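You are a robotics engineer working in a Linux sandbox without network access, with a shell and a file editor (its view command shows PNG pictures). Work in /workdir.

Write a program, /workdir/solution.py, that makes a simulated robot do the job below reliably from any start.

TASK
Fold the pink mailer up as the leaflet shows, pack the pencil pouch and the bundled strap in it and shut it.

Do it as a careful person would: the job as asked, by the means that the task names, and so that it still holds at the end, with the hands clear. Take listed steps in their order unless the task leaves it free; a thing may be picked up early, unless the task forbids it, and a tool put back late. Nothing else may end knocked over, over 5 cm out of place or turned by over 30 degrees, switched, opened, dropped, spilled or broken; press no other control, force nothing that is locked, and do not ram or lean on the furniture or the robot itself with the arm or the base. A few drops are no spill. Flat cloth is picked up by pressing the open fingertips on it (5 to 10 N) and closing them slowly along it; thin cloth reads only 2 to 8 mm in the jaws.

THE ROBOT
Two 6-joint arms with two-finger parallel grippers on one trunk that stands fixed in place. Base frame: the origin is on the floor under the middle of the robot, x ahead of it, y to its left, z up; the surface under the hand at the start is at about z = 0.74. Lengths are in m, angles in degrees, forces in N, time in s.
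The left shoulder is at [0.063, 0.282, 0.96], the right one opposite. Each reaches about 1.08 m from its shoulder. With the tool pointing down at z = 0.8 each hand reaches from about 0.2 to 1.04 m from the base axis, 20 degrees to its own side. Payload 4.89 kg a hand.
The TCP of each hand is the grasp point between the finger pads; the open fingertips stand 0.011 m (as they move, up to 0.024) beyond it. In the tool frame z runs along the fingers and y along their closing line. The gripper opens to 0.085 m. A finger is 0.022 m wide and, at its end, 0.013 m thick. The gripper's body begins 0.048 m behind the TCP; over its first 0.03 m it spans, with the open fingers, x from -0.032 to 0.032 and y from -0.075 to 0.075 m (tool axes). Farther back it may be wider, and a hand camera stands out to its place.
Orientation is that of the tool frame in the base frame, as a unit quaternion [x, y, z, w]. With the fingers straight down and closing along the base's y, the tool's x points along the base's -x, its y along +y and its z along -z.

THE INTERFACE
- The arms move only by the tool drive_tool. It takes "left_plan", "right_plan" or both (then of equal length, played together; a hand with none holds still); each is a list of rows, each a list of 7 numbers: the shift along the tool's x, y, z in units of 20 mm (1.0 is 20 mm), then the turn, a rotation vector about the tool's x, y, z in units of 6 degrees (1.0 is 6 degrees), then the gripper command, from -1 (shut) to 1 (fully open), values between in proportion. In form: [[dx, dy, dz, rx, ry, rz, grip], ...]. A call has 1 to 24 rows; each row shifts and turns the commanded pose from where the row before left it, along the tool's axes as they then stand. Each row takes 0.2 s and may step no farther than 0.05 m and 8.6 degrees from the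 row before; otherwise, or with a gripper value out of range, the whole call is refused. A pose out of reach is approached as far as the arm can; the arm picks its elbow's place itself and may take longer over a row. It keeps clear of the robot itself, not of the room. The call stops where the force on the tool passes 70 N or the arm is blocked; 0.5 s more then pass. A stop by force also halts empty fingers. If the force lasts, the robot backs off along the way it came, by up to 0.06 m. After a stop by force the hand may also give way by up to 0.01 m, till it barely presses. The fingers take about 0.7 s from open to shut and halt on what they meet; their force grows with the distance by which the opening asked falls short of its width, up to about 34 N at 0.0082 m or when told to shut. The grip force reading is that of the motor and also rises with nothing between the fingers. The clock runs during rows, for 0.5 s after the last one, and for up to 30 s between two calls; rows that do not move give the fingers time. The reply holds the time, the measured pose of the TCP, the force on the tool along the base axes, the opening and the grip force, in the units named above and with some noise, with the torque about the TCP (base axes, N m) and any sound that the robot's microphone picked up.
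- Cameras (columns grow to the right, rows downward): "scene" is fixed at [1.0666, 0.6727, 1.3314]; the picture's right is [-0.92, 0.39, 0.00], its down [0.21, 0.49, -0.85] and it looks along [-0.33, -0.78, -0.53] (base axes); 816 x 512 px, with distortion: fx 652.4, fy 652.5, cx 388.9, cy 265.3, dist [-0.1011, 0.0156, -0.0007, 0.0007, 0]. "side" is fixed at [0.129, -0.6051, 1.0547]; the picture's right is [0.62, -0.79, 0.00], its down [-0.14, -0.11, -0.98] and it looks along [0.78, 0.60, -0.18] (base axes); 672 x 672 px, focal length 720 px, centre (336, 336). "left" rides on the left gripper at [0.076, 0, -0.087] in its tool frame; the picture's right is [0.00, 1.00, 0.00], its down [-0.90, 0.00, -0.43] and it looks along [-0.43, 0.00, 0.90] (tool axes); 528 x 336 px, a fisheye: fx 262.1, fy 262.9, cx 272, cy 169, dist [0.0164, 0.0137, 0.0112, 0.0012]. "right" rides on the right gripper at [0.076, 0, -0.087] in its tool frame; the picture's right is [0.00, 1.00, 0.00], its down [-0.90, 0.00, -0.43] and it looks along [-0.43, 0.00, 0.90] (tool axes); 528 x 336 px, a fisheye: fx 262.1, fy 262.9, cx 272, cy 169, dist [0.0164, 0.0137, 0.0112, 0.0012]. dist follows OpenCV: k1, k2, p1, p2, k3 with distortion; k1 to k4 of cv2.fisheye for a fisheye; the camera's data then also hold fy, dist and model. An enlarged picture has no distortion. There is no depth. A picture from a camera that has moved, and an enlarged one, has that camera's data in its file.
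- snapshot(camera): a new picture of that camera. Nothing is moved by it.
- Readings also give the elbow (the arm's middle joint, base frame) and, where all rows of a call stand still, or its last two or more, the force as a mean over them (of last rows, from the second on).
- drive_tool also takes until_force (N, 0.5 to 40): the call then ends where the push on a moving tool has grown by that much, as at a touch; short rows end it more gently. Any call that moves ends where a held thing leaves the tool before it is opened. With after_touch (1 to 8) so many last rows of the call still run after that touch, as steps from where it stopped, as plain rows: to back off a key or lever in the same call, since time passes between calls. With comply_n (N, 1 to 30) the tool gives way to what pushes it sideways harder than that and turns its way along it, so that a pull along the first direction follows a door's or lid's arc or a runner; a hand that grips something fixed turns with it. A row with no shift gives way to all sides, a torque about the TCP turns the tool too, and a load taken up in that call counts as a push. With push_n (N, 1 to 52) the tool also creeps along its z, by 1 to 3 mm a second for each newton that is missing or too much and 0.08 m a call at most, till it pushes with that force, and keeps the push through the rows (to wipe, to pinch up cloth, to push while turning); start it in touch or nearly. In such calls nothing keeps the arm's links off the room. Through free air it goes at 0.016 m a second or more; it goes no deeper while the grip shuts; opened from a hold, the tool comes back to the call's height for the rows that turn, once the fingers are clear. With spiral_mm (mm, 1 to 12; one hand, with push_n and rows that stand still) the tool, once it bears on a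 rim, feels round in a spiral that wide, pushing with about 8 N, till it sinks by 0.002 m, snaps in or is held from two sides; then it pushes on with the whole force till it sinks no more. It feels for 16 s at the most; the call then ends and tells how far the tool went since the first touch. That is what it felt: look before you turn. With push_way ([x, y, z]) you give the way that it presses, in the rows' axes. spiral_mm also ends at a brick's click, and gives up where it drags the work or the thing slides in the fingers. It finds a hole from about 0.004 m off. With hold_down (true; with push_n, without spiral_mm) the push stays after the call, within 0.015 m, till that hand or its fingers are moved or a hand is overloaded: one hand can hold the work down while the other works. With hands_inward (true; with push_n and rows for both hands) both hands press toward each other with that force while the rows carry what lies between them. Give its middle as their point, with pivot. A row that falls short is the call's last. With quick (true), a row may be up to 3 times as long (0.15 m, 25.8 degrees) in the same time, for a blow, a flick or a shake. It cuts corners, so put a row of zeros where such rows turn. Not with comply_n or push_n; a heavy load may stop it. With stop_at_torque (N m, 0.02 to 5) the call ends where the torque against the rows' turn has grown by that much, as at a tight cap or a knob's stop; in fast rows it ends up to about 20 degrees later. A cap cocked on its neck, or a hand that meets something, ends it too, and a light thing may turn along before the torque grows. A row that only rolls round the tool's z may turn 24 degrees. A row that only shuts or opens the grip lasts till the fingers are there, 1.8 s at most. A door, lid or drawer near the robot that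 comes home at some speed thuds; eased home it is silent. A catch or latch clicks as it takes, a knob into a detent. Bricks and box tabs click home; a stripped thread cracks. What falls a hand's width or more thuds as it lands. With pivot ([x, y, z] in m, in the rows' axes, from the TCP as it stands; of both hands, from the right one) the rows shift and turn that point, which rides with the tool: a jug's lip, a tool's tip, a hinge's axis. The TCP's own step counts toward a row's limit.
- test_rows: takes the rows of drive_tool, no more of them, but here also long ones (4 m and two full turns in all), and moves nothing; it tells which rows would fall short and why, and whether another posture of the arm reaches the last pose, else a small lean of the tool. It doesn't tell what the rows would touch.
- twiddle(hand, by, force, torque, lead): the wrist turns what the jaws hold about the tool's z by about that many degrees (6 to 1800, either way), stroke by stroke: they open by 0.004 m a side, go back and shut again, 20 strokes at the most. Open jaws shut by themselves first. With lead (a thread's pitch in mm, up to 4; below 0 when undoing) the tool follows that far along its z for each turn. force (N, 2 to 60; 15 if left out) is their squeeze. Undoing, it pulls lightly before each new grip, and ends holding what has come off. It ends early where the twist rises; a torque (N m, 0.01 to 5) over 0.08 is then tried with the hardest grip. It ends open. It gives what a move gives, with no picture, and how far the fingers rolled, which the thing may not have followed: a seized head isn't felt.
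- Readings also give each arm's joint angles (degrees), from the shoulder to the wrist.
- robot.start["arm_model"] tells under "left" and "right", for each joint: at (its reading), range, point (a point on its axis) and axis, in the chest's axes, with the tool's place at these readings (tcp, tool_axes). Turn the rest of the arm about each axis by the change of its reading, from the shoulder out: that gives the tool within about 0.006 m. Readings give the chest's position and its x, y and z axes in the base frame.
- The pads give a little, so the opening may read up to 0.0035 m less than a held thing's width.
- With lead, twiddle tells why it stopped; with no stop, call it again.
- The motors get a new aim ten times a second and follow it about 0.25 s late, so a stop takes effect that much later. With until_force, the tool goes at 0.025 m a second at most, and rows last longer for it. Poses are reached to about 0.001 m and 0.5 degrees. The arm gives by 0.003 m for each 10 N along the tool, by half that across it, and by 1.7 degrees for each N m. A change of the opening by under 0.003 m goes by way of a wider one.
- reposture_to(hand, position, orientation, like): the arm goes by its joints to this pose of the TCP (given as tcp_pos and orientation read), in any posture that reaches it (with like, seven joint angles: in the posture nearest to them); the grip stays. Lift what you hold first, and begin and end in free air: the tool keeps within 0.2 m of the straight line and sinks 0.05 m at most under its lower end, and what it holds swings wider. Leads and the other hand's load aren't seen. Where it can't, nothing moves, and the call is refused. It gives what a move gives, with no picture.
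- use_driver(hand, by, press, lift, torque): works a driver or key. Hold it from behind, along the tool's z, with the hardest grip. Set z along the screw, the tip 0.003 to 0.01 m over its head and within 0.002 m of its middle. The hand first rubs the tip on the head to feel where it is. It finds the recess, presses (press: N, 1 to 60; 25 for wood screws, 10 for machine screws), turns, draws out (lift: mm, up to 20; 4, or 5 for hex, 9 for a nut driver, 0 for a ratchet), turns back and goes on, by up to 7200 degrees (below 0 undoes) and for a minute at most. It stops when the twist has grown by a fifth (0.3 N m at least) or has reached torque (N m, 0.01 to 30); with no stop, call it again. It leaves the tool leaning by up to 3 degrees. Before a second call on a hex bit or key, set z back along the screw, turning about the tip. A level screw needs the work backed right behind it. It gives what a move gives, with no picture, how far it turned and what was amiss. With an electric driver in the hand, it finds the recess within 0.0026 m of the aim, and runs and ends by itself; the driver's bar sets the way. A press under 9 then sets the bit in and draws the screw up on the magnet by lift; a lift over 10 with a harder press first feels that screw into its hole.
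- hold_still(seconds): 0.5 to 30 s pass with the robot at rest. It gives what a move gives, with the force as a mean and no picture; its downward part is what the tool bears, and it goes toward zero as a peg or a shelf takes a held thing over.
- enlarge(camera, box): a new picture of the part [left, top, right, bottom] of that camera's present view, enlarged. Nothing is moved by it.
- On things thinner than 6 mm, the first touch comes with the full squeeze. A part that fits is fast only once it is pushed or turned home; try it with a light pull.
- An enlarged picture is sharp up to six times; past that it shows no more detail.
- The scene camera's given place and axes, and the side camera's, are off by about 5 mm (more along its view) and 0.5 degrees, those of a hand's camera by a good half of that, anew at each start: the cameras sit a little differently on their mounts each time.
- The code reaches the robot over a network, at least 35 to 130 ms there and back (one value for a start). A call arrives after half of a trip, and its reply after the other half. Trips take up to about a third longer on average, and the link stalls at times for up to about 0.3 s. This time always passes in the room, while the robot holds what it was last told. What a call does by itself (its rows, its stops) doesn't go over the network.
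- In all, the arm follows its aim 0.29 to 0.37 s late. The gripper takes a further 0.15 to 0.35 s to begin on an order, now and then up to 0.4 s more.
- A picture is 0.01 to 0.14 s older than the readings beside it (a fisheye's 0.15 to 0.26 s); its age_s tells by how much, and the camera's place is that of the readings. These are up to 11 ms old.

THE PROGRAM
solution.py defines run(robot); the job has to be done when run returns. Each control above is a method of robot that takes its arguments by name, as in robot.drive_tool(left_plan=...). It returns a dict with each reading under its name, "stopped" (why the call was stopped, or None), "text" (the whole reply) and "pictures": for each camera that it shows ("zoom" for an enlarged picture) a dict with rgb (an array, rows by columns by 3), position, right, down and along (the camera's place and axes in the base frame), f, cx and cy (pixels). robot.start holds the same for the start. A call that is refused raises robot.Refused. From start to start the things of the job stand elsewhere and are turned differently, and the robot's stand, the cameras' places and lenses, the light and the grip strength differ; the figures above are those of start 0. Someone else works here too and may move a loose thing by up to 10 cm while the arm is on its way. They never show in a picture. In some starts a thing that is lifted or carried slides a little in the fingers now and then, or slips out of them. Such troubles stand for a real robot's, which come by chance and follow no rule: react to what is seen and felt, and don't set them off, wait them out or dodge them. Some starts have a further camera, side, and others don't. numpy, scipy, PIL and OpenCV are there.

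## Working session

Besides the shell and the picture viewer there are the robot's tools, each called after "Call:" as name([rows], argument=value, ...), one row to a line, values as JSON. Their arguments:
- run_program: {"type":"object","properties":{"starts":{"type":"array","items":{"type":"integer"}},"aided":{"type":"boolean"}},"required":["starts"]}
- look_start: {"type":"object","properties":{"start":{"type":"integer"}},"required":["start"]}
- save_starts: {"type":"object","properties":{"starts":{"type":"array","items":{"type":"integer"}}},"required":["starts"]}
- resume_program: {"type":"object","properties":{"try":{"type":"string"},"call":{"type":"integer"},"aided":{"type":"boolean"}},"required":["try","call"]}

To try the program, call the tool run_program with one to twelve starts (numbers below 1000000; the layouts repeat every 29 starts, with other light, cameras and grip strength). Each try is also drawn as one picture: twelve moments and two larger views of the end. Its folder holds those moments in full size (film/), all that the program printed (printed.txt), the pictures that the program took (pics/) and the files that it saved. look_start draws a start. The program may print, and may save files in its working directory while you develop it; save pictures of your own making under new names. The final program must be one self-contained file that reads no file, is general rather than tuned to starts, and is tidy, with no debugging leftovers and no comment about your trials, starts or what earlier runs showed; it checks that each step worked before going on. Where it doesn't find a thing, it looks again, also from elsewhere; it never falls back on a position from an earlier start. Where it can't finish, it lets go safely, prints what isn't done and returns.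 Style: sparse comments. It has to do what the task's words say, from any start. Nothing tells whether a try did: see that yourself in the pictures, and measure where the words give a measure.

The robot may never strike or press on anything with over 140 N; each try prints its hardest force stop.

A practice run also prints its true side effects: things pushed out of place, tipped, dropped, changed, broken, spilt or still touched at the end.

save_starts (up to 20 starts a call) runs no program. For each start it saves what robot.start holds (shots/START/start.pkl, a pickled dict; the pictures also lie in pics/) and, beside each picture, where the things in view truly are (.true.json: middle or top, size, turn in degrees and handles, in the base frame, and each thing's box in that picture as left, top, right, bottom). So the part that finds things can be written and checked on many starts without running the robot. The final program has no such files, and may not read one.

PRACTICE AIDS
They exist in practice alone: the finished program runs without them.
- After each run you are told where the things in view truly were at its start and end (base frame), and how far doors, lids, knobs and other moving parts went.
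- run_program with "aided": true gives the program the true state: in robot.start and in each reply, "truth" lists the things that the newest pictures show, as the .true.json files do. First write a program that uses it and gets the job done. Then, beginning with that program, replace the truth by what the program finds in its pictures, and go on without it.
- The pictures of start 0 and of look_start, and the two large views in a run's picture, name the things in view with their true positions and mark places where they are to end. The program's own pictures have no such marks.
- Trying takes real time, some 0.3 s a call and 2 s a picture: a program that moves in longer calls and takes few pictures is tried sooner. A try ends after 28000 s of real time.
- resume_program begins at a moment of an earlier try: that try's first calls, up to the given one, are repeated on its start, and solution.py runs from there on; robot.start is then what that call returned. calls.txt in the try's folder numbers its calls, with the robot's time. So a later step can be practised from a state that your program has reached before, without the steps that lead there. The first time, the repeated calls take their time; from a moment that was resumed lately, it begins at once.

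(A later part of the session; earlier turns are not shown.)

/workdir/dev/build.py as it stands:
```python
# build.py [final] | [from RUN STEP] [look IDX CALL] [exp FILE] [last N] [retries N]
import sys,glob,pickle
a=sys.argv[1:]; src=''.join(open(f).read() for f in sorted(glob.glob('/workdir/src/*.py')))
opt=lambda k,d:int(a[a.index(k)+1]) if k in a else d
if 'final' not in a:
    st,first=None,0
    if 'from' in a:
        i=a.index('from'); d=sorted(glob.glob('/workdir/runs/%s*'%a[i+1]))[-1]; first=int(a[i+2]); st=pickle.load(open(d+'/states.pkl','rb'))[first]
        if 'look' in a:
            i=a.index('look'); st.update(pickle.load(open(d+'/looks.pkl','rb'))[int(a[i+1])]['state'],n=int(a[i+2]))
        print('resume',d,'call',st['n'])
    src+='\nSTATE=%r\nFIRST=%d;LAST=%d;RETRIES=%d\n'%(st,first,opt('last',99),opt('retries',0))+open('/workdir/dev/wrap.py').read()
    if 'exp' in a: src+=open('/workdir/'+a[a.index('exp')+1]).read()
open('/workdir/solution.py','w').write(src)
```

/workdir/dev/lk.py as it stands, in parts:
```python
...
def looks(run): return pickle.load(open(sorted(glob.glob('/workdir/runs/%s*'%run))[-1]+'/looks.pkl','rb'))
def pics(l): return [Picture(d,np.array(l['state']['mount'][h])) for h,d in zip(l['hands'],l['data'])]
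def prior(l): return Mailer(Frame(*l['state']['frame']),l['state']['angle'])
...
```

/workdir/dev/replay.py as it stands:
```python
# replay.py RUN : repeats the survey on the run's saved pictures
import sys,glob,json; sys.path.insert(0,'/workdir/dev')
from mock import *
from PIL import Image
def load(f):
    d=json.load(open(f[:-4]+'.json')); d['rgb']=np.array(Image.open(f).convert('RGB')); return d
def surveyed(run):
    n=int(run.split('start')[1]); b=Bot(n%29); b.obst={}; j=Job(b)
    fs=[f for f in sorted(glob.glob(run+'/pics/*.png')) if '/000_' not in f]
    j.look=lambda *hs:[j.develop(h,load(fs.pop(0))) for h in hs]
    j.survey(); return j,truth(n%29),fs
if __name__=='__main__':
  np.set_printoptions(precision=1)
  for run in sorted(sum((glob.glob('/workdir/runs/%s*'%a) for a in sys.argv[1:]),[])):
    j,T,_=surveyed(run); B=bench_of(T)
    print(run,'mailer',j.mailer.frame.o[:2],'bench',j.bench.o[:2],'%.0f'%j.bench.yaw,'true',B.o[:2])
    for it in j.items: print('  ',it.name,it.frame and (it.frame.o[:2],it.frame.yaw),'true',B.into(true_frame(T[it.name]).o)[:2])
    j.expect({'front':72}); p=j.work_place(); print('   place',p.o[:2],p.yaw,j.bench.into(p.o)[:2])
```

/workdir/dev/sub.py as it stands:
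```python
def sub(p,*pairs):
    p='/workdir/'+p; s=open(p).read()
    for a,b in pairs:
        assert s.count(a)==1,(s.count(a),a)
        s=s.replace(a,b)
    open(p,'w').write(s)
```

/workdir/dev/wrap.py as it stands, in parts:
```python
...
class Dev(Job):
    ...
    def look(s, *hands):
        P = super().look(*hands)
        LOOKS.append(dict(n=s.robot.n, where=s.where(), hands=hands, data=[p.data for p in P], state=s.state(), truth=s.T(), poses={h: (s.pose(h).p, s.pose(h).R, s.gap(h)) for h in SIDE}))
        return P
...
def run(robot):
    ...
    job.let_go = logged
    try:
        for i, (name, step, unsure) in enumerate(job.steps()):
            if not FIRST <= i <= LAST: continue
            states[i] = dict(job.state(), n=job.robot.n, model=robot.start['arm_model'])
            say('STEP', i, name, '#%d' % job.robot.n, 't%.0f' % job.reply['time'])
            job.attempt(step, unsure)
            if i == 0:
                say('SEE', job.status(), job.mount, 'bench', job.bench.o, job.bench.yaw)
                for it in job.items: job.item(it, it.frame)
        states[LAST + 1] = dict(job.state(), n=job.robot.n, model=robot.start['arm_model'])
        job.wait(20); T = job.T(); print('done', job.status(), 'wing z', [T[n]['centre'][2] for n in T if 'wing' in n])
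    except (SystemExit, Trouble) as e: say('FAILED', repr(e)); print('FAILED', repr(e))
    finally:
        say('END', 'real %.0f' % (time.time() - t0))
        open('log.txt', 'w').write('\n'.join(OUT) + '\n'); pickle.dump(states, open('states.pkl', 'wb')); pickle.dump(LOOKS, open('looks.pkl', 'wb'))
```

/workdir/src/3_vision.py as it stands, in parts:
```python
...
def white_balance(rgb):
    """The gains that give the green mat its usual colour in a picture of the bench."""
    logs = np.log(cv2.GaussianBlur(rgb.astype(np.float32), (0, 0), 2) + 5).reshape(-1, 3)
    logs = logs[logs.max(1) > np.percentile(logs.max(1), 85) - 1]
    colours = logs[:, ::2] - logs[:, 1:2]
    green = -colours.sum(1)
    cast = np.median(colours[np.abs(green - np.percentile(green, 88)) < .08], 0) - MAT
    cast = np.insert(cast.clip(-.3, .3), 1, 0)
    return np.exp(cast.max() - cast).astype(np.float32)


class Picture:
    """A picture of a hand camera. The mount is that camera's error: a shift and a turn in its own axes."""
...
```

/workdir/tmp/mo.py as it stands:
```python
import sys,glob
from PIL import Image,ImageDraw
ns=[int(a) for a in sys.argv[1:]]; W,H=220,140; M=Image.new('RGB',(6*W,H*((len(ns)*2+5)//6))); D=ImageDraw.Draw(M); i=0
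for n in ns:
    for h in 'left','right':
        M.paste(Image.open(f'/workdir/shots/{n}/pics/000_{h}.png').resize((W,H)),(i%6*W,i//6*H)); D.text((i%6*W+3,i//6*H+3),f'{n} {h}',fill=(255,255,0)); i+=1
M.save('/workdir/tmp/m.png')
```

```bash
cd /workdir; cat > tmp/t1.py <<'E'
import sys; sys.path.insert(0,'/workdir/dev')
from replay import *
np.set_printoptions(precision=2,suppress=True,linewidth=200)
rows=[];names=[]
for run in sorted(glob.glob('runs/06[5-9]_*')+glob.glob('runs/07*')+glob.glob('runs/08*')):
    for x in [f for f in sorted(glob.glob(run+'/pics/*.png')) if '/000_' not in f][:2]:
        rgb=load(x)['rgb']
        logs = np.log(cv2.GaussianBlur(rgb.astype(np.float32), (0, 0), 2) + 5).reshape(-1, 3)
        logs = logs[logs.max(1) > np.percentile(logs.max(1), 85) - 1]
        c = logs[:, ::2] - logs[:, 1:2]; g=-c.sum(1); m=np.percentile(g,92)
        rows.append((np.mean(np.abs(g-m)<.1),np.mean(g>m+.1),*[np.median(c[np.abs(g-np.percentile(g,q))<.08],0)[0] for q in (75,88,93,97)])); names.append(x[5:])
R=np.array(rows); print(len(R))
for q in 0,5,50,95,100: print(q,np.percentile(R,q,0))
for i in np.argsort(R[:,0])[:6]: print(names[i],R[i])
E
python tmp/t1.py; python tmp/mo.py 1009 1025 1030 1053 1063 1072 1035 1084 1031
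```

```text
182
0 [ 0.16  0.   -0.27 -0.35 -0.35 -0.35]
5 [ 0.18  0.   -0.25 -0.26 -0.26 -0.26]
50 [ 0.27  0.   -0.18 -0.22 -0.22 -0.22]
95 [ 0.37  0.    0.02 -0.15 -0.15 -0.15]
100 [ 0.39  0.    0.07 -0.01 -0.01 -0.01]
077_start87/pics/004_left.png [ 0.16  0.    0.   -0.23 -0.23 -0.23]
080_start506589/pics/004_left.png [ 0.17  0.   -0.01 -0.23 -0.23 -0.23]
080_start594819/pics/004_left.png [ 0.17  0.    0.03 -0.19 -0.19 -0.2 ]
067_start0/pics/004_left.png [ 0.17  0.    0.   -0.22 -0.22 -0.22]
077_start112/pics/004_left.png [ 0.18  0.   -0.02 -0.25 -0.25 -0.25]
071_start65/pics/004_left.png [ 0.18  0.    0.02 -0.18 -0.19 -0.19]
```

View /workdir/tmp/m.png

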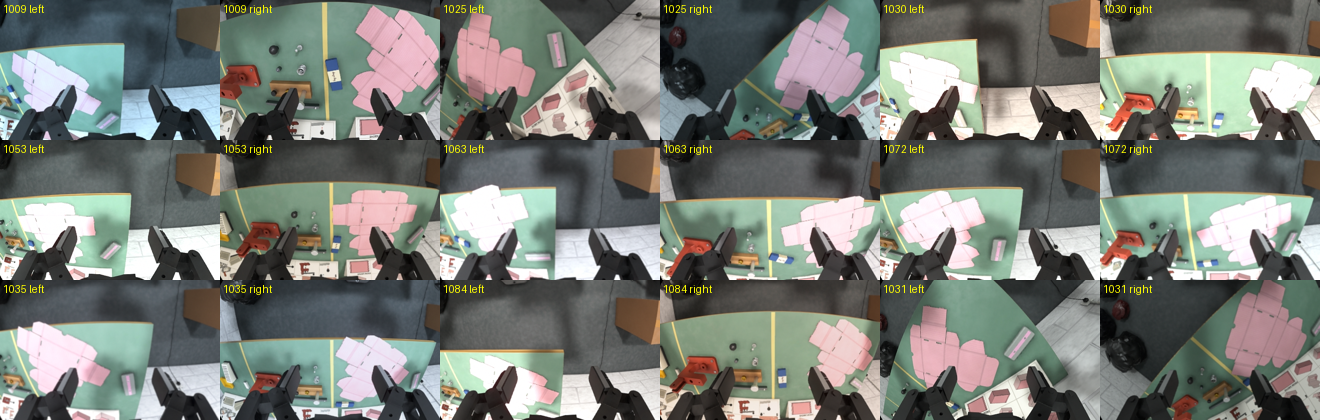

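```bash
cd /workdir; sed -i 's/np.percentile(green, 88)/np.percentile(green, 95)/' src/3_vision.py; grep -n "percentile(green" src/3_vision.py; python - <<'E'
import sys; sys.path.insert(0,'dev')
from sub import sub
sub('dev/lk.py',("def pics(l): return [Picture(d,np.array(l['state']['mount'][h])) for","def pics(l): return [Picture(d,np.array(l['state']['mount'][h]),l.get('gains',{}).get(h,1)) for"))
sub('dev/wrap.py',("LOOKS.append(dict(n=s.robot.n,","LOOKS.append(dict(gains=dict(s.gains), n=s.robot.n,"),("job.mount, 'bench'","job.mount, job.gains, 'bench'"))
E
python dev/mock.py 3 | tail -5; python dev/build.py retries 12
```

```text
14:    cast = np.median(colours[np.abs(green - np.percentile(green, 95)) < .08], 0) - MAT
3 at [665. 110.] -90.0 right [('left', 12, 0), ('right', 0, 0)] calls 251 t487
     acking the pouch | left box 2 ('fol', ['pack:1312'])
```

Call:
run_program(starts=[485474,1009,1025,1030,1053,1063,1084,1035], aided=true)

```text
start 485474: the program ran to its end; ended at 696 s after 326 calls; force stops 0; side effects: none; picture: runs/087_start485474/film.png
truly, at the start (base frame, m): pink mailer middle [0.594, -0.061, 0.741], turned -59.0 degrees; pencil pouch middle [0.602, 0.24, 0.749], turned 114.0 degrees; pink mailer inside top [0.598, -0.059, 0.743], turned -59.0 degrees; bundled strap middle [0.925, -0.064, 0.748], turned 174.0 degrees; pink mailer right inner wall middle [0.689, -0.22, 0.741], turned to 0.0 degrees (shut 90.0, open 0.0); pink mailer right wall top middle [0.673, -0.193, 0.741], turned to 0.0 degrees (shut 90.0, open 0.0); pink mailer right outer wall middle [0.656, -0.164, 0.741], turned to -0.0 degrees (shut 90.0, open 0.0); pink mailer right front ear middle [0.581, -0.199, 0.741], turned to -0.0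 degrees (shut 90.0, open 0.0); pink mailer right back ear middle [0.722, -0.114, 0.741], turned to 0.0 degrees (shut 90.0, open 0.0); pink mailer left inner wall middle [0.499, 0.098, 0.741], turned to 0.0 degrees (shut 90.0, open 0.0); pivot pin middle [0.838, -0.321, 0.763], turned -45.0 degrees; pink mailer left wall top middle [0.516, 0.071, 0.741], turned to 0.0 degrees (shut 90.0, open 0.0); pink mailer left back ear middle [0.608, 0.076, 0.741], turned to 0.0 degrees (shut 90.0, open 0.0); pink mailer left outer wall middle [0.532, 0.042, 0.741], turned to -0.0 degrees (shut 90.0, open 0.0); return spring middle [0.888, -0.272, 0.755], turned -45.0 degrees; pink mailer front wall middle [0.523, -0.104, 0.741], turned to 0.0 degrees (shut 90.0, open 0.0)
truly, at the end (base frame, m): pink mailer middle [0.535, -0.036, 0.741], turned -76.0 degrees; pencil pouch middle [0.529, -0.035, 0.752], turned -76.0 degrees; pink mailer inside top [0.539, -0.035, 0.743], turned -76.0 degrees; bundled strap middle [0.528, -0.036, 0.769], turned -76.0 degrees; pink mailer left wall top middle [0.514, 0.05, 0.8], turned to 93.9 degrees (shut 90.0, open 0.0); pink mailer right wall top middle [0.557, -0.121, 0.8], turned to 91.3 degrees (shut 90.0, open 0.0); pink mailer left front ear middle [0.483, 0.042, 0.771], turned to 89.4 degrees (shut 90.0, open 0.0); pink mailer left outer wall middle [0.513, 0.053, 0.771], turned to 89.5 degrees (shut 90.0, open 0.0); pink mailer right outer wall middle [0.558, -0.124, 0.771], turned to 89.5 degrees (shut 90.0, open 0.0); pink mailer right front ear middle [0.526, -0.128, 0.771], turned to 89.4 degrees (shut 90.0, open 0.0); pink mailer left lid wing middle [0.517, 0.042, 0.777], turned to 89.0 degrees (shut 90.0, open 0.0); pink mailer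 left inner wall middle [0.515, 0.046, 0.771], turned to 85.4 degrees (shut 90.0, open 0.0); pink mailer right lid wing middle [0.556, -0.113, 0.777], turned to 89.0 degrees (shut 90.0, open 0.0); pink mailer right inner wall middle [0.556, -0.117, 0.771], turned to 88.0 degrees (shut 90.0, open 0.0); pink mailer left back ear middle [0.543, 0.057, 0.769], turned to 89.5 degrees (shut 90.0, open 0.0); pink mailer right back ear middle [0.586, -0.113, 0.769], turned to 89.5 degrees (shut 90.0, open 0.0)
truly, parts that move: pink mailer right inner wall turns from 90 (shut) to 0 (open) degrees: 0 at the start, 0 to 108.8 on the way, 88 at the end; pink mailer right wall top turns from 90 (shut) to 0 (open) degrees: 0 at the start, 0 to 94.3 on the way, 91.3 at the end; pink mailer right outer wall turns from 90 (shut) to 0 (open) degrees: -0 at the start, -0.1 to 90.4 on the way, 89.5 at the end; pink mailer right front ear turns from 90 (shut) to 0 (open) degrees: -0 at the start, -1.1 to 156.3 on the way, 89.4 at the end; pink mailer right back ear turns from 90 (shut) to 0 (open) degrees: 0 at the start, -33.5 to 144.6 on the way, 89.5 at the end; pink mailer left inner wall turns from 90 (shut) to 0 (open) degrees: 0 at the start, 0 to 108.8 on the way, 85.4 at the end; pink mailer left wall top turns from 90 (shut) to 0 (open) degrees: 0 at the start, 0 to 95 on the way, 93.9 at the end; pink mailer left back ear turns from 90 (shut) to 0 (open) degrees: 0 at the start, -33.4 to 152.4 on the way, 89.5 at the end
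done box 0.1 -0.5 y0.3 t0 | lfe=89 lbe=90 lw=89 lo=90 lt=94 li=85 rfe=89 rbe=90 rw=89 ro=90 rt=91 ri=88 wing z [0.777, 0.777]

start 1009: the program ran to its end; ended at 798 s after 388 calls; force stops 0; side effects: none; picture: runs/087_start1009/film.png
truly, at the start (base frame, m): pink mailer middle [0.69, -0.1, 0.741], turned -121.0 degrees; pencil pouch middle [0.876, 0.125, 0.749], turned -38.0 degrees; pink mailer inside top [0.694, -0.102, 0.743], turned -121.0 degrees; bundled strap middle [0.757, -0.367, 0.748], turned -169.0 degrees; pivot pin middle [0.665, -0.47, 0.763], turned -90.0 degrees; press ram middle [0.815, -0.47, 0.791], turned -90.0 degrees; return spring middle [0.735, -0.47, 0.755], turned -90.0 degrees; pink mailer right inner wall middle [0.594, -0.259, 0.741], turned to 0.0 degrees (shut 90.0, open 0.0); pink mailer right back ear middle [0.703, -0.238, 0.741], turned to 0.0 degrees (shut 90.0, open 0.0); pink mailer right lid wing middle [0.78, -0.272, 0.741], turned to 0.0 degrees (shut 90.0, open 0.0); pink mailer right wall top middle [0.611, -0.231, 0.741], turned to 0.0 degrees (shut 90.0, open 0.0); ball grip middle [0.665, -0.555, 0.758], turned -90.0 degrees; pink mailer right outer wall middle [0.628, -0.203, 0.741], turned to -0.0 degrees (shut 90.0, open 0.0); upper die middle [0.735, -0.555, 0.752], turned -90.0 degrees; lower die middle [0.815, -0.528, 0.762], turned -90.0 degrees; pink mailer left front ear middle [0.678, 0.038, 0.741], turned to -0.0 degrees (shut 90.0, open 0.0)
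truly, at the end (base frame, m): pink mailer middle [0.624, -0.036, 0.741], turned -86.0 degrees; pencil pouch middle [0.617, -0.034, 0.752], turned -85.0 degrees; pink mailer inside top [0.628, -0.036, 0.743], turned -86.0 degrees; bundled strap middle [0.615, -0.036, 0.769], turned -85.0 degrees; pink mailer right wall top middle [0.631, -0.124, 0.801], turned to 89.2 degrees (shut 90.0, open 0.0); pink mailer left wall top middle [0.617, 0.051, 0.8], turned to 91.2 degrees (shut 90.0, open 0.0); pink mailer right outer wall middle [0.631, -0.127, 0.771], turned to 89.5 degrees (shut 90.0, open 0.0); pink mailer right front ear middle [0.599, -0.126, 0.771], turned to 89.4 degrees (shut 90.0, open 0.0); pink mailer left outer wall middle [0.617, 0.055, 0.771], turned to 89.5 degrees (shut 90.0, open 0.0); pink mailer left front ear middle [0.585, 0.049, 0.771], turned to 89.4 degrees (shut 90.0, open 0.0); pink mailer right lid wing middle [0.631, -0.115, 0.777], turned to 89.5 degrees (shut 90.0, open 0.0); pink mailer right inner wall middle [0.63, -0.12, 0.772], turned to 90.1 degrees (shut 90.0, open 0.0); pink mailer left lid wing middle [0.619, 0.044, 0.777], turned to 89.0 degrees (shut 90.0, open 0.0); pink mailer left inner wall middle [0.618, 0.048, 0.771], turned to 88.1 degrees (shut 90.0, open 0.0); pink mailer right back ear middle [0.66, -0.121, 0.769], turned to 89.5 degrees (shut 90.0, open 0.0); pink mailer left back ear middle [0.647, 0.054, 0.769], turned to 89.5 degrees (shut 90.0, open 0.0)
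truly, parts that move: pink mailer right inner wall turns from 90 (shut) to 0 (open) degrees: 0 at the start, 0 to 112.1 on the way, 90.1 at the end; pink mailer right back ear turns from 90 (shut) to 0 (open) degrees: 0 at the start, -27 to 148.8 on the way, 89.5 at the end; pink mailer right lid wing turns from 90 (shut) to 0 (open) degrees: 0 at the start, 0 to 171.9 on the way, 89.5 at the end; pink mailer right wall top turns from 90 (shut) to 0 (open) degrees: 0 at the start, 0 to 92.6 on the way, 89.2 at the end; pink mailer right outer wall turns from 90 (shut) to 0 (open) degrees: -0 at the start, -0 to 90.5 on the way, 89.5 at the end; pink mailer left front ear turns from 90 (shut) to 0 (open) degrees: -0 at the start, -1.5 to 155.9 on the way, 89.4 at the end; pink mailer back wall turns from 90 (shut) to 0 (open) degrees: -0 at the start, -0 to 149.7 on the way, 90.9 at the end; pink mailer lid turns from 90 (shut) to 0 (open) degrees: -0 at the start, -5.7 to 95.9 on the way, 91.6 at the end
Trying again, as the right wall does not roll in.
TROUBLE #154 the right wall does not roll in ['first_side:1175', 'roll_side:1146'] box 5.5 -2.0 y-1.2 t0 | b=88 lfe=84 lbe=85 rfe=89 rbe=89 ro=89 rt=38 ri=108
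done box 0.5 -4.3 y0.3 t0 | lfe=89 lbe=90 lw=89 lo=90 lt=91 li=88 rfe=89 rbe=90 rw=90 ro=90 rt=89 ri=90 wing z [0.777, 0.777]

start 1025: the program ran to its end; ended at 698 s after 342 calls; force stops 0; side effects: none; picture: runs/087_start1025/film.png
truly, at the start (base frame, m): pink mailer middle [0.638, -0.105, 0.741], turned -21.0 degrees; pencil pouch middle [0.589, 0.25, 0.749], turned 11.0 degrees; pink mailer inside top [0.639, -0.101, 0.743], turned -21.0 degrees; bundled strap middle [0.905, -0.102, 0.748], turned 78.0 degrees; pink mailer front wall middle [0.608, -0.183, 0.741], turned to 0.0 degrees (shut 90.0, open 0.0); pink mailer left front ear middle [0.505, -0.142, 0.741], turned to -0.0 degrees (shut 90.0, open 0.0); pink mailer right front ear middle [0.712, -0.222, 0.741], turned to -0.0 degrees (shut 90.0, open 0.0); pink mailer left lid wing middle [0.603, 0.086, 0.741], turned to 0.0 degrees (shut 90.0, open 0.0); pink mailer left outer wall middle [0.525, -0.062, 0.741], turned to -0.0 degrees (shut 90.0, open 0.0); leaflet middle [0.837, 0.279, 0.873], turned -42.0 degrees; pink mailer right outer wall middle [0.75, -0.148, 0.741], turned to -0.0 degrees (shut 90.0, open 0.0); pink mailer left wall top middle [0.495, -0.05, 0.741], turned to 0.0 degrees (shut 90.0, open 0.0); pink mailer tuck flap middle [0.726, 0.122, 0.741], turned to -0.0 degrees (shut 90.0, open 0.0); pink mailer right wall top middle [0.781, -0.16, 0.741], turned to 0.0 degrees (shut 90.0, open 0.0); pink mailer left inner wall middle [0.465, -0.038, 0.741], turned to 0.0 degrees (shut 90.0, open 0.0); pink mailer left back ear middle [0.564, 0.012, 0.741], turned to 0.0 degrees (shut 90.0, open 0.0)
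truly, at the end (base frame, m): pink mailer middle [0.552, -0.072, 0.741], turned -75.0 degrees; pencil pouch middle [0.544, -0.075, 0.752], turned -76.0 degrees; pink mailer inside top [0.556, -0.071, 0.743], turned -75.0 degrees; bundled strap middle [0.544, -0.076, 0.769], turned 105.0 degrees; pink mailer left wall top middle [0.53, 0.012, 0.8], turned to 91.0 degrees (shut 90.0, open 0.0); pink mailer right wall top middle [0.574, -0.157, 0.8], turned to 93.8 degrees (shut 90.0, open 0.0); pink mailer left front ear middle [0.499, 0.004, 0.771], turned to 89.4 degrees (shut 90.0, open 0.0); pink mailer right outer wall middle [0.575, -0.16, 0.771], turned to 89.5 degrees (shut 90.0, open 0.0); pink mailer right front ear middle [0.543, -0.165, 0.771], turned to 89.4 degrees (shut 90.0, open 0.0); pink mailer left outer wall middle [0.529, 0.016, 0.771], turned to 89.5 degrees (shut 90.0, open 0.0); pink mailer right lid wing middle [0.574, -0.149, 0.777], turned to 89.0 degrees (shut 90.0, open 0.0); pink mailer left lid wing middle [0.533, 0.005, 0.777], turned to 89.0 degrees (shut 90.0, open 0.0); pink mailer left inner wall middle [0.531, 0.009, 0.771], turned to 88.3 degrees (shut 90.0, open 0.0); pink mailer right inner wall middle [0.573, -0.154, 0.771], turned to 85.5 degrees (shut 90.0, open 0.0); pink mailer right back ear middle [0.603, -0.15, 0.769], turned to 89.5 degrees (shut 90.0, open 0.0); pink mailer left back ear middle [0.559, 0.02, 0.769], turned to 89.5 degrees (shut 90.0, open 0.0)
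truly, parts that move: pink mailer front wall turns from 90 (shut) to 0 (open) degrees: 0 at the start, 0 to 97.7 on the way, 85.7 at the end; pink mailer left front ear turns from 90 (shut) to 0 (open) degrees: -0 at the start, -1.1 to 150.7 on the way, 89.4 at the end; pink mailer right front ear turns from 90 (shut) to 0 (open) degrees: -0 at the start, -1.1 to 159.7 on the way, 89.4 at the end; pink mailer left lid wing turns from 90 (shut) to 0 (open) degrees: 0 at the start, 0 to 168.7 on the way, 89 at the end; pink mailer left outer wall turns from 90 (shut) to 0 (open) degrees: -0 at the start, -0 to 90.4 on the way, 89.5 at the end; pink mailer right outer wall turns from 90 (shut) to 0 (open) degrees: -0 at the start, -0.2 to 90.4 on the way, 89.5 at the end; pink mailer left wall top turns from 90 (shut) to 0 (open) degrees: 0 at the start, 0 to 93.6 on the way, 91 at the end; pink mailer tuck flap turns from 90 (shut) to 0 (open) degrees: -0 at the start, -0 to 113.6 on the way, 87.6 at the end
done box 2.9 -0.4 y-0.1 t0 | lfe=89 lbe=90 lw=89 lo=90 lt=91 li=88 rfe=89 rbe=90 rw=89 ro=90 rt=94 ri=86 wing z [0.777, 0.777]

start 1030: the program ran to its end; ended at 739 s after 344 calls; force stops 0; side effects: none; picture: runs/087_start1030/film.png
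truly, at the start (base frame, m): pink mailer middle [0.742, 0.117, 0.741], turned -106.0 degrees; pencil pouch middle [0.942, 0.23, 0.749], turned 6.0 degrees; pink mailer inside top [0.745, 0.116, 0.743], turned -106.0 degrees; bundled strap middle [0.922, -0.205, 0.748], turned 170.0 degrees; pink mailer left front ear middle [0.692, 0.246, 0.741], turned to -0.0 degrees (shut 90.0, open 0.0); pivot pin middle [0.715, -0.32, 0.763], turned -90.0 degrees; pink mailer left inner wall middle [0.792, 0.296, 0.741], turned to 0.0 degrees (shut 90.0, open 0.0); pink mailer left wall top middle [0.783, 0.265, 0.741], turned to 0.0 degrees (shut 90.0, open 0.0); pink mailer right inner wall middle [0.692, -0.062, 0.741], turned to 0.0 degrees (shut 90.0, open 0.0); ball grip middle [0.715, -0.405, 0.758], turned -90.0 degrees; pink mailer left outer wall middle [0.774, 0.233, 0.741], turned to -0.0 degrees (shut 90.0, open 0.0); return spring middle [0.785, -0.32, 0.755], turned -90.0 degrees; pink mailer right wall top middle [0.7, -0.031, 0.741], turned to 0.0 degrees (shut 90.0, open 0.0); pink mailer front wall middle [0.661, 0.139, 0.741], turned to 0.0 degrees (shut 90.0, open 0.0); pink mailer right front ear middle [0.633, 0.032, 0.741], turned to -0.0 degrees (shut 90.0, open 0.0); pink mailer right outer wall middle [0.709, 0.001, 0.741], turned to -0.0 degrees (shut 90.0, open 0.0)
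truly, at the end (base frame, m): pink mailer middle [0.667, 0.054, 0.741], turned -87.0 degrees; pencil pouch middle [0.66, 0.048, 0.752], turned -88.0 degrees; pink mailer inside top [0.671, 0.054, 0.743], turned -87.0 degrees; bundled strap middle [0.66, 0.052, 0.769], turned -87.0 degrees; pink mailer left wall top middle [0.663, 0.142, 0.8], turned to 91.9 degrees (shut 90.0, open 0.0); pink mailer right wall top middle [0.671, -0.033, 0.8], turned to 90.5 degrees (shut 90.0, open 0.0); pink mailer left outer wall middle [0.663, 0.145, 0.771], turned to 89.5 degrees (shut 90.0, open 0.0); pink mailer left front ear middle [0.631, 0.14, 0.771], turned to 89.4 degrees (shut 90.0, open 0.0); pink mailer right outer wall middle [0.671, -0.037, 0.771], turned to 89.5 degrees (shut 90.0, open 0.0); pink mailer right front ear middle [0.639, -0.035, 0.771], turned to 89.4 degrees (shut 90.0, open 0.0); pink mailer left lid wing middle [0.664, 0.134, 0.777], turned to 89.0 degrees (shut 90.0, open 0.0); pink mailer right lid wing middle [0.671, -0.025, 0.777], turned to 90.1 degrees (shut 90.0, open 0.0); pink mailer left inner wall middle [0.663, 0.138, 0.771], turned to 87.4 degrees (shut 90.0, open 0.0); pink mailer right inner wall middle [0.671, -0.03, 0.771], turned to 88.8 degrees (shut 90.0, open 0.0); pink mailer right back ear middle [0.7, -0.032, 0.769], turned to 89.5 degrees (shut 90.0, open 0.0); pink mailer left back ear middle [0.693, 0.143, 0.769], turned to 89.5 degrees (shut 90.0, open 0.0)
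truly, parts that move: pink mailer left front ear turns from 90 (shut) to 0 (open) degrees: -0 at the start, -1.1 to 151.7 on the way, 89.4 at the end; pink mailer left inner wall turns from 90 (shut) to 0 (open) degrees: 0 at the start, 0 to 109.2 on the way, 87.4 at the end; pink mailer left wall top turns from 90 (shut) to 0 (open) degrees: 0 at the start, 0 to 93.7 on the way, 91.9 at the end; pink mailer right inner wall turns from 90 (shut) to 0 (open) degrees: 0 at the start, 0 to 108.6 on the way, 88.8 at the end; pink mailer left outer wall turns from 90 (shut) to 0 (open) degrees: -0 at the start, -0.1 to 90.4 on the way, 89.5 at the end; pink mailer right wall top turns from 90 (shut) to 0 (open) degrees: 0 at the start, 0 to 93.5 on the way, 90.5 at the end; pink mailer front wall turns from 90 (shut) to 0 (open) degrees: 0 at the start, 0 to 95.8 on the way, 86.1 at the end; pink mailer right front ear turns from 90 (shut) to 0 (open) degrees: -0 at the start, -1.1 to 146.8 on the way, 89.4 at the end
done box -1.1 -3.5 y-0.0 t0 | lfe=89 lbe=90 lw=89 lo=90 lt=92 li=87 rfe=89 rbe=90 rw=90 ro=90 rt=90 ri=89 wing z [0.777, 0.777]

start 1053: the program ran to its end; ended at 669 s after 326 calls; force stops 0; side effects: none; picture: runs/087_start1053/film.png
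truly, at the start (base frame, m): pink mailer middle [0.725, 0.025, 0.741], turned -90.0 degrees; pencil pouch middle [0.868, 0.305, 0.749], turned -35.0 degrees; pink mailer inside top [0.729, 0.025, 0.743], turned -90.0 degrees; bundled strap middle [0.895, -0.174, 0.748], turned -8.0 degrees; pink mailer right front ear middle [0.644, -0.087, 0.741], turned to -0.0 degrees (shut 90.0, open 0.0); pivot pin middle [0.715, -0.27, 0.763], turned -90.0 degrees; pink mailer right inner wall middle [0.726, -0.161, 0.741], turned to 0.0 degrees (shut 90.0, open 0.0); pink mailer left front ear middle [0.642, 0.136, 0.741], turned to -0.0 degrees (shut 90.0, open 0.0); pink mailer right wall top middle [0.726, -0.128, 0.741], turned to 0.0 degrees (shut 90.0, open 0.0); pink mailer left inner wall middle [0.724, 0.211, 0.741], turned to 0.0 degrees (shut 90.0, open 0.0); pink mailer right outer wall middle [0.726, -0.095, 0.741], turned to -0.0 degrees (shut 90.0, open 0.0); ball grip middle [0.715, -0.355, 0.758], turned -90.0 degrees; pink mailer left wall top middle [0.724, 0.178, 0.741], turned to 0.0 degrees (shut 90.0, open 0.0); return spring middle [0.785, -0.27, 0.755], turned -90.0 degrees; pink mailer left outer wall middle [0.724, 0.146, 0.741], turned to -0.0 degrees (shut 90.0, open 0.0); pink mailer front wall middle [0.642, 0.025, 0.741], turned to 0.0 degrees (shut 90.0, open 0.0)
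truly, at the end (base frame, m): pink mailer middle [0.671, 0.086, 0.741], turned -91.0 degrees; pencil pouch middle [0.663, 0.086, 0.752], turned -91.0 degrees; pink mailer inside top [0.675, 0.086, 0.743], turned -91.0 degrees; bundled strap middle [0.664, 0.085, 0.769], turned 90.0 degrees; pink mailer left wall top middle [0.673, 0.174, 0.8], turned to 92.1 degrees (shut 90.0, open 0.0); pink mailer right wall top middle [0.67, -0.002, 0.8], turned to 90.6 degrees (shut 90.0, open 0.0); pink mailer left outer wall middle [0.673, 0.177, 0.771], turned to 89.5 degrees (shut 90.0, open 0.0); pink mailer left front ear middle [0.64, 0.174, 0.771], turned to 89.4 degrees (shut 90.0, open 0.0); pink mailer right outer wall middle [0.67, -0.005, 0.771], turned to 89.5 degrees (shut 90.0, open 0.0); pink mailer right front ear middle [0.637, -0.001, 0.771], turned to 89.4 degrees (shut 90.0, open 0.0); pink mailer left lid wing middle [0.673, 0.166, 0.777], turned to 89.0 degrees (shut 90.0, open 0.0); pink mailer left inner wall middle [0.673, 0.17, 0.771], turned to 87.2 degrees (shut 90.0, open 0.0); pink mailer right lid wing middle [0.671, 0.006, 0.777], turned to 89.9 degrees (shut 90.0, open 0.0); pink mailer right inner wall middle [0.67, 0.002, 0.771], turned to 88.7 degrees (shut 90.0, open 0.0); pivot pin middle [0.715, -0.27, 0.763], turned -90.0 degrees; pink mailer left back ear middle [0.702, 0.173, 0.769], turned to 89.5 degrees (shut 90.0, open 0.0)
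truly, parts that move: pink mailer right front ear turns from 90 (shut) to 0 (open) degrees: -0 at the start, -1.2 to 153.1 on the way, 89.4 at the end; pink mailer right inner wall turns from 90 (shut) to 0 (open) degrees: 0 at the start, 0 to 108.7 on the way, 88.7 at the end; pink mailer left front ear turns from 90 (shut) to 0 (open) degrees: -0 at the start, -1.2 to 149.9 on the way, 89.4 at the end; pink mailer right wall top turns from 90 (shut) to 0 (open) degrees: 0 at the start, 0 to 93.7 on the way, 90.6 at the end; pink mailer left inner wall turns from 90 (shut) to 0 (open) degrees: 0 at the start, 0 to 97.9 on the way, 87.2 at the end; pink mailer right outer wall turns from 90 (shut) to 0 (open) degrees: -0 at the start, -0.1 to 90.4 on the way, 89.5 at the end; pink mailer left wall top turns from 90 (shut) to 0 (open) degrees: 0 at the start, 0 to 94.1 on the way, 92.1 at the end; pink mailer left outer wall turns from 90 (shut) to 0 (open) degrees: -0 at the start, -0 to 90.4 on the way, 89.5 at the end
done box -1.1 -1.1 y0.2 t0 | lfe=89 lbe=90 lw=89 lo=90 lt=92 li=87 rfe=89 rw=90 ro=90 rt=91 ri=89 wing z [0.777, 0.777]

start 1063: the program ran to its end; ended at 675 s after 328 calls; force stops 0; side effects: none; picture: runs/087_start1063/film.png
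truly, at the start (base frame, m): pink mailer middle [0.693, -0.033, 0.741], turned -78.0 degrees; pencil pouch middle [0.911, 0.207, 0.749], turned 95.0 degrees; pink mailer inside top [0.697, -0.032, 0.743], turned -78.0 degrees; bundled strap middle [0.86, -0.244, 0.748], turned -111.0 degrees; pink mailer right front ear middle [0.636, -0.159, 0.741], turned to -0.0 degrees (shut 90.0, open 0.0); pivot pin middle [0.715, -0.37, 0.763], turned -90.0 degrees; pink mailer left inner wall middle [0.653, 0.148, 0.741], turned to 0.0 degrees (shut 90.0, open 0.0); pink mailer right inner wall middle [0.733, -0.215, 0.741], turned to 0.0 degrees (shut 90.0, open 0.0); pink mailer right wall top middle [0.726, -0.183, 0.741], turned to 0.0 degrees (shut 90.0, open 0.0); pink mailer right outer wall middle [0.719, -0.151, 0.741], turned to -0.0 degrees (shut 90.0, open 0.0); pink mailer left wall top middle [0.66, 0.116, 0.741], turned to 0.0 degrees (shut 90.0, open 0.0); ball grip middle [0.715, -0.455, 0.758], turned -90.0 degrees; pink mailer front wall middle [0.611, -0.051, 0.741], turned to 0.0 degrees (shut 90.0, open 0.0); return spring middle [0.785, -0.37, 0.755], turned -90.0 degrees; pink mailer left outer wall middle [0.667, 0.084, 0.741], turned to -0.0 degrees (shut 90.0, open 0.0); pink mailer left front ear middle [0.589, 0.058, 0.741], turned to -0.0 degrees (shut 90.0, open 0.0)
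truly, at the end (base frame, m): pink mailer middle [0.665, -0.009, 0.741], turned -95.0 degrees; pencil pouch middle [0.659, -0.008, 0.752], turned 85.0 degrees; pink mailer inside top [0.669, -0.009, 0.743], turned -95.0 degrees; bundled strap middle [0.659, -0.008, 0.769], turned -96.0 degrees; pink mailer left wall top middle [0.673, 0.079, 0.8], turned to 92.3 degrees (shut 90.0, open 0.0); pink mailer right wall top middle [0.657, -0.096, 0.801], turned to 90.3 degrees (shut 90.0, open 0.0); pink mailer left outer wall middle [0.674, 0.082, 0.771], turned to 89.5 degrees (shut 90.0, open 0.0); pink mailer left front ear middle [0.641, 0.081, 0.771], turned to 89.4 degrees (shut 90.0, open 0.0); pink mailer right outer wall middle [0.657, -0.099, 0.771], turned to 89.5 degrees (shut 90.0, open 0.0); pink mailer right front ear middle [0.625, -0.093, 0.771], turned to 89.4 degrees (shut 90.0, open 0.0); pink mailer left lid wing middle [0.673, 0.071, 0.777], turned to 89.0 degrees (shut 90.0, open 0.0); pink mailer left inner wall middle [0.673, 0.075, 0.771], turned to 87.0 degrees (shut 90.0, open 0.0); pink mailer right lid wing middle [0.658, -0.088, 0.777], turned to 89.5 degrees (shut 90.0, open 0.0); pink mailer right inner wall middle [0.657, -0.092, 0.771], turned to 89.0 degrees (shut 90.0, open 0.0); pink mailer left back ear middle [0.703, 0.076, 0.769], turned to 89.5 degrees (shut 90.0, open 0.0); pink mailer right back ear middle [0.687, -0.099, 0.769], turned to 89.5 degrees (shut 90.0, open 0.0)
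truly, parts that move: pink mailer right front ear turns from 90 (shut) to 0 (open) degrees: -0 at the start, -1.2 to 153 on the way, 89.4 at the end; pink mailer left inner wall turns from 90 (shut) to 0 (open) degrees: 0 at the start, 0 to 109.3 on the way, 87 at the end; pink mailer right inner wall turns from 90 (shut) to 0 (open) degrees: 0 at the start, 0 to 109.2 on the way, 89 at the end; pink mailer right wall top turns from 90 (shut) to 0 (open) degrees: 0 at the start, 0 to 94 on the way, 90.3 at the end; pink mailer right outer wall turns from 90 (shut) to 0 (open) degrees: -0 at the start, -0.1 to 90.4 on the way, 89.5 at the end; pink mailer left wall top turns from 90 (shut) to 0 (open) degrees: 0 at the start, 0 to 94.1 on the way, 92.3 at the end; pink mailer front wall turns from 90 (shut) to 0 (open) degrees: 0 at the start, 0 to 96.2 on the way, 85.9 at the end; pink mailer left outer wall turns from 90 (shut) to 0 (open) degrees: -0 at the start, -0 to 90.4 on the way, 89.5 at the end
done box 0.1 -0.8 y0.2 t0 | lfe=89 lbe=90 lw=89 lo=90 lt=92 li=87 rfe=89 rbe=90 rw=90 ro=90 rt=90 ri=89 wing z [0.777, 0.777]

start 1084: the program ran to its end; ended at 689 s after 330 calls; force stops 0; side effects: none; picture: runs/087_start1084/film.png
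truly, at the start (base frame, m): pink mailer middle [0.742, 0.163, 0.741], turned -114.0 degrees; pencil pouch middle [0.961, 0.32, 0.749], turned 58.0 degrees; pink mailer inside top [0.746, 0.162, 0.743], turned -114.0 degrees; bundled strap middle [0.883, -0.152, 0.748], turned 6.0 degrees; pivot pin middle [0.715, -0.27, 0.763], turned -90.0 degrees; pink mailer left front ear middle [0.713, 0.298, 0.741], turned to -0.0 degrees (shut 90.0, open 0.0); pink mailer front wall middle [0.666, 0.198, 0.741], turned to 0.0 degrees (shut 90.0, open 0.0); ball grip middle [0.715, -0.355, 0.758], turned -90.0 degrees; return spring middle [0.785, -0.27, 0.755], turned -90.0 degrees; press ram middle [0.865, -0.27, 0.791], turned -90.0 degrees; pink mailer right inner wall middle [0.666, -0.006, 0.741], turned to 0.0 degrees (shut 90.0, open 0.0); pink mailer right front ear middle [0.622, 0.096, 0.741], turned to -0.0 degrees (shut 90.0, open 0.0); upper die middle [0.785, -0.355, 0.752], turned -90.0 degrees; pink mailer right wall top middle [0.679, 0.024, 0.741], turned to 0.0 degrees (shut 90.0, open 0.0); lower die middle [0.865, -0.328, 0.762], turned -90.0 degrees; pink mailer left outer wall middle [0.792, 0.273, 0.741], turned to -0.0 degrees (shut 90.0, open 0.0)
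truly, at the end (base frame, m): pink mailer middle [0.661, 0.11, 0.741], turned -88.0 degrees; pencil pouch middle [0.651, 0.112, 0.752], turned -89.0 degrees; pink mailer inside top [0.665, 0.11, 0.743], turned -88.0 degrees; bundled strap middle [0.653, 0.108, 0.769], turned 92.0 degrees; pink mailer left wall top middle [0.658, 0.197, 0.8], turned to 93.7 degrees (shut 90.0, open 0.0); pink mailer right wall top middle [0.665, 0.022, 0.8], turned to 91.1 degrees (shut 90.0, open 0.0); pink mailer left outer wall middle [0.658, 0.201, 0.771], turned to 89.5 degrees (shut 90.0, open 0.0); pink mailer left front ear middle [0.625, 0.196, 0.771], turned to 89.4 degrees (shut 90.0, open 0.0); pink mailer right outer wall middle [0.665, 0.019, 0.771], turned to 89.5 degrees (shut 90.0, open 0.0); pink mailer right front ear middle [0.632, 0.021, 0.771], turned to 89.4 degrees (shut 90.0, open 0.0); pink mailer left lid wing middle [0.659, 0.189, 0.777], turned to 88.9 degrees (shut 90.0, open 0.0); pink mailer left inner wall middle [0.658, 0.193, 0.771], turned to 85.6 degrees (shut 90.0, open 0.0); pink mailer right lid wing middle [0.665, 0.03, 0.777], turned to 89.5 degrees (shut 90.0, open 0.0); pink mailer right inner wall middle [0.665, 0.026, 0.771], turned to 88.2 degrees (shut 90.0, open 0.0); pink mailer left back ear middle [0.688, 0.198, 0.769], turned to 89.5 degrees (shut 90.0, open 0.0); pink mailer right back ear middle [0.694, 0.023, 0.769], turned to 89.5 degrees (shut 90.0, open 0.0)
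truly, parts that move: pink mailer left front ear turns from 90 (shut) to 0 (open) degrees: -0 at the start, -1.1 to 152.4 on the way, 89.4 at the end; pink mailer front wall turns from 90 (shut) to 0 (open) degrees: 0 at the start, 0 to 97.1 on the way, 85.5 at the end; pink mailer right inner wall turns from 90 (shut) to 0 (open) degrees: 0 at the start, 0 to 109.2 on the way, 88.2 at the end; pink mailer right front ear turns from 90 (shut) to 0 (open) degrees: -0 at the start, -1.1 to 153.5 on the way, 89.4 at the end; pink mailer right wall top turns from 90 (shut) to 0 (open) degrees: 0 at the start, 0 to 93.7 on the way, 91.1 at the end; pink mailer left outer wall turns from 90 (shut) to 0 (open) degrees: -0 at the start, -0.1 to 90.4 on the way, 89.5 at the end; pink mailer left wall top turns from 90 (shut) to 0 (open) degrees: 0 at the start, 0 to 95 on the way, 93.7 at the end; pink mailer back wall turns from 90 (shut) to 0 (open) degrees: -0 at the start, -0 to 150 on the way, 91.3 at the end
done box -0.7 0.2 y0.2 t0 | lfe=89 lbe=90 lw=89 lo=90 lt=94 li=86 rfe=89 rbe=90 rw=90 ro=90 rt=91 ri=88 wing z [0.777, 0.777]

start 1035: the program ran to its end; ended at 741 s after 351 calls; force stops 0; side effects: none; picture: runs/087_start1035/film.png
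truly, at the start (base frame, m): pink mailer middle [0.713, -0.019, 0.741], turned -118.0 degrees; pencil pouch middle [0.84, 0.27, 0.749], turned 11.0 degrees; pink mailer inside top [0.717, -0.021, 0.743], turned -118.0 degrees; bundled strap middle [0.993, -0.169, 0.748], turned -95.0 degrees; pink mailer left front ear middle [0.692, 0.118, 0.741], turned to -0.0 degrees (shut 90.0, open 0.0); pink mailer front wall middle [0.64, 0.02, 0.741], turned to 0.0 degrees (shut 90.0, open 0.0); pink mailer left wall top middle [0.784, 0.117, 0.741], turned to 0.0 degrees (shut 90.0, open 0.0); pink mailer left outer wall middle [0.769, 0.088, 0.741], turned to -0.0 degrees (shut 90.0, open 0.0); pink mailer left inner wall middle [0.799, 0.146, 0.741], turned to 0.0 degrees (shut 90.0, open 0.0); pink mailer right inner wall middle [0.628, -0.184, 0.741], turned to 0.0 degrees (shut 90.0, open 0.0); pink mailer right wall top middle [0.643, -0.155, 0.741], turned to 0.0 degrees (shut 90.0, open 0.0); pink mailer right front ear middle [0.589, -0.08, 0.741], turned to -0.0 degrees (shut 90.0, open 0.0); pink mailer right outer wall middle [0.658, -0.126, 0.741], turned to -0.0 degrees (shut 90.0, open 0.0); pivot pin middle [0.715, -0.32, 0.763], turned -90.0 degrees; pink mailer left back ear middle [0.838, 0.042, 0.741], turned to 0.0 degrees (shut 90.0, open 0.0); pink mailer right back ear middle [0.735, -0.155, 0.741], turned to 0.0 degrees (shut 90.0, open 0.0)
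truly, at the end (base frame, m): pink mailer middle [0.663, 0.058, 0.741], turned -86.0 degrees; pencil pouch middle [0.656, 0.063, 0.752], turned -86.0 degrees; pink mailer inside top [0.667, 0.058, 0.743], turned -86.0 degrees; bundled strap middle [0.655, 0.056, 0.769], turned -86.0 degrees; pink mailer left wall top middle [0.658, 0.146, 0.8], turned to 91.5 degrees (shut 90.0, open 0.0); pink mailer right wall top middle [0.668, -0.03, 0.801], turned to 86.6 degrees (shut 90.0, open 0.0); pink mailer left outer wall middle [0.658, 0.149, 0.771], turned to 89.5 degrees (shut 90.0, open 0.0); pink mailer left front ear middle [0.626, 0.144, 0.771], turned to 89.4 degrees (shut 90.0, open 0.0); pink mailer right outer wall middle [0.669, -0.033, 0.771], turned to 89.5 degrees (shut 90.0, open 0.0); pink mailer right front ear middle [0.636, -0.031, 0.771], turned to 89.4 degrees (shut 90.0, open 0.0); pink mailer left lid wing middle [0.659, 0.138, 0.777], turned to 89.0 degrees (shut 90.0, open 0.0); pink mailer left inner wall middle [0.658, 0.142, 0.771], turned to 87.8 degrees (shut 90.0, open 0.0); pink mailer right inner wall middle [0.668, -0.026, 0.772], turned to 92.7 degrees (shut 90.0, open 0.0); pink mailer right lid wing middle [0.669, -0.021, 0.777], turned to 90.2 degrees (shut 90.0, open 0.0); pink mailer left back ear middle [0.687, 0.147, 0.769], turned to 89.5 degrees (shut 90.0, open 0.0); pink mailer right back ear middle [0.698, -0.028, 0.769], turned to 89.5 degrees (shut 90.0, open 0.0)
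truly, parts that move: pink mailer left front ear turns from 90 (shut) to 0 (open) degrees: -0 at the start, -1.2 to 157.4 on the way, 89.4 at the end; pink mailer front wall turns from 90 (shut) to 0 (open) degrees: 0 at the start, 0 to 97 on the way, 86.2 at the end; pink mailer left wall top turns from 90 (shut) to 0 (open) degrees: 0 at the start, 0 to 93.4 on the way, 91.5 at the end; pink mailer left outer wall turns from 90 (shut) to 0 (open) degrees: -0 at the start, -0.1 to 90.4 on the way, 89.5 at the end; pink mailer left inner wall turns from 90 (shut) to 0 (open) degrees: 0 at the start, 0 to 109.8 on the way, 87.8 at the end; pink mailer right inner wall turns from 90 (shut) to 0 (open) degrees: 0 at the start, 0 to 109.6 on the way, 92.7 at the end; pink mailer right wall top turns from 90 (shut) to 0 (open) degrees: 0 at the start, 0 to 89 on the way, 86.6 at the end; pink mailer right front ear turns from 90 (shut) to 0 (open) degrees: -0 at the start, -1.2 to 154.2 on the way, 89.4 at the end
done box -0.4 -3.6 y-0.3 t0 | lfe=89 lbe=90 lw=89 lo=90 lt=92 li=88 rfe=89 rbe=90 rw=90 ro=90 rt=87 ri=93 wing z [0.777, 0.777]
```

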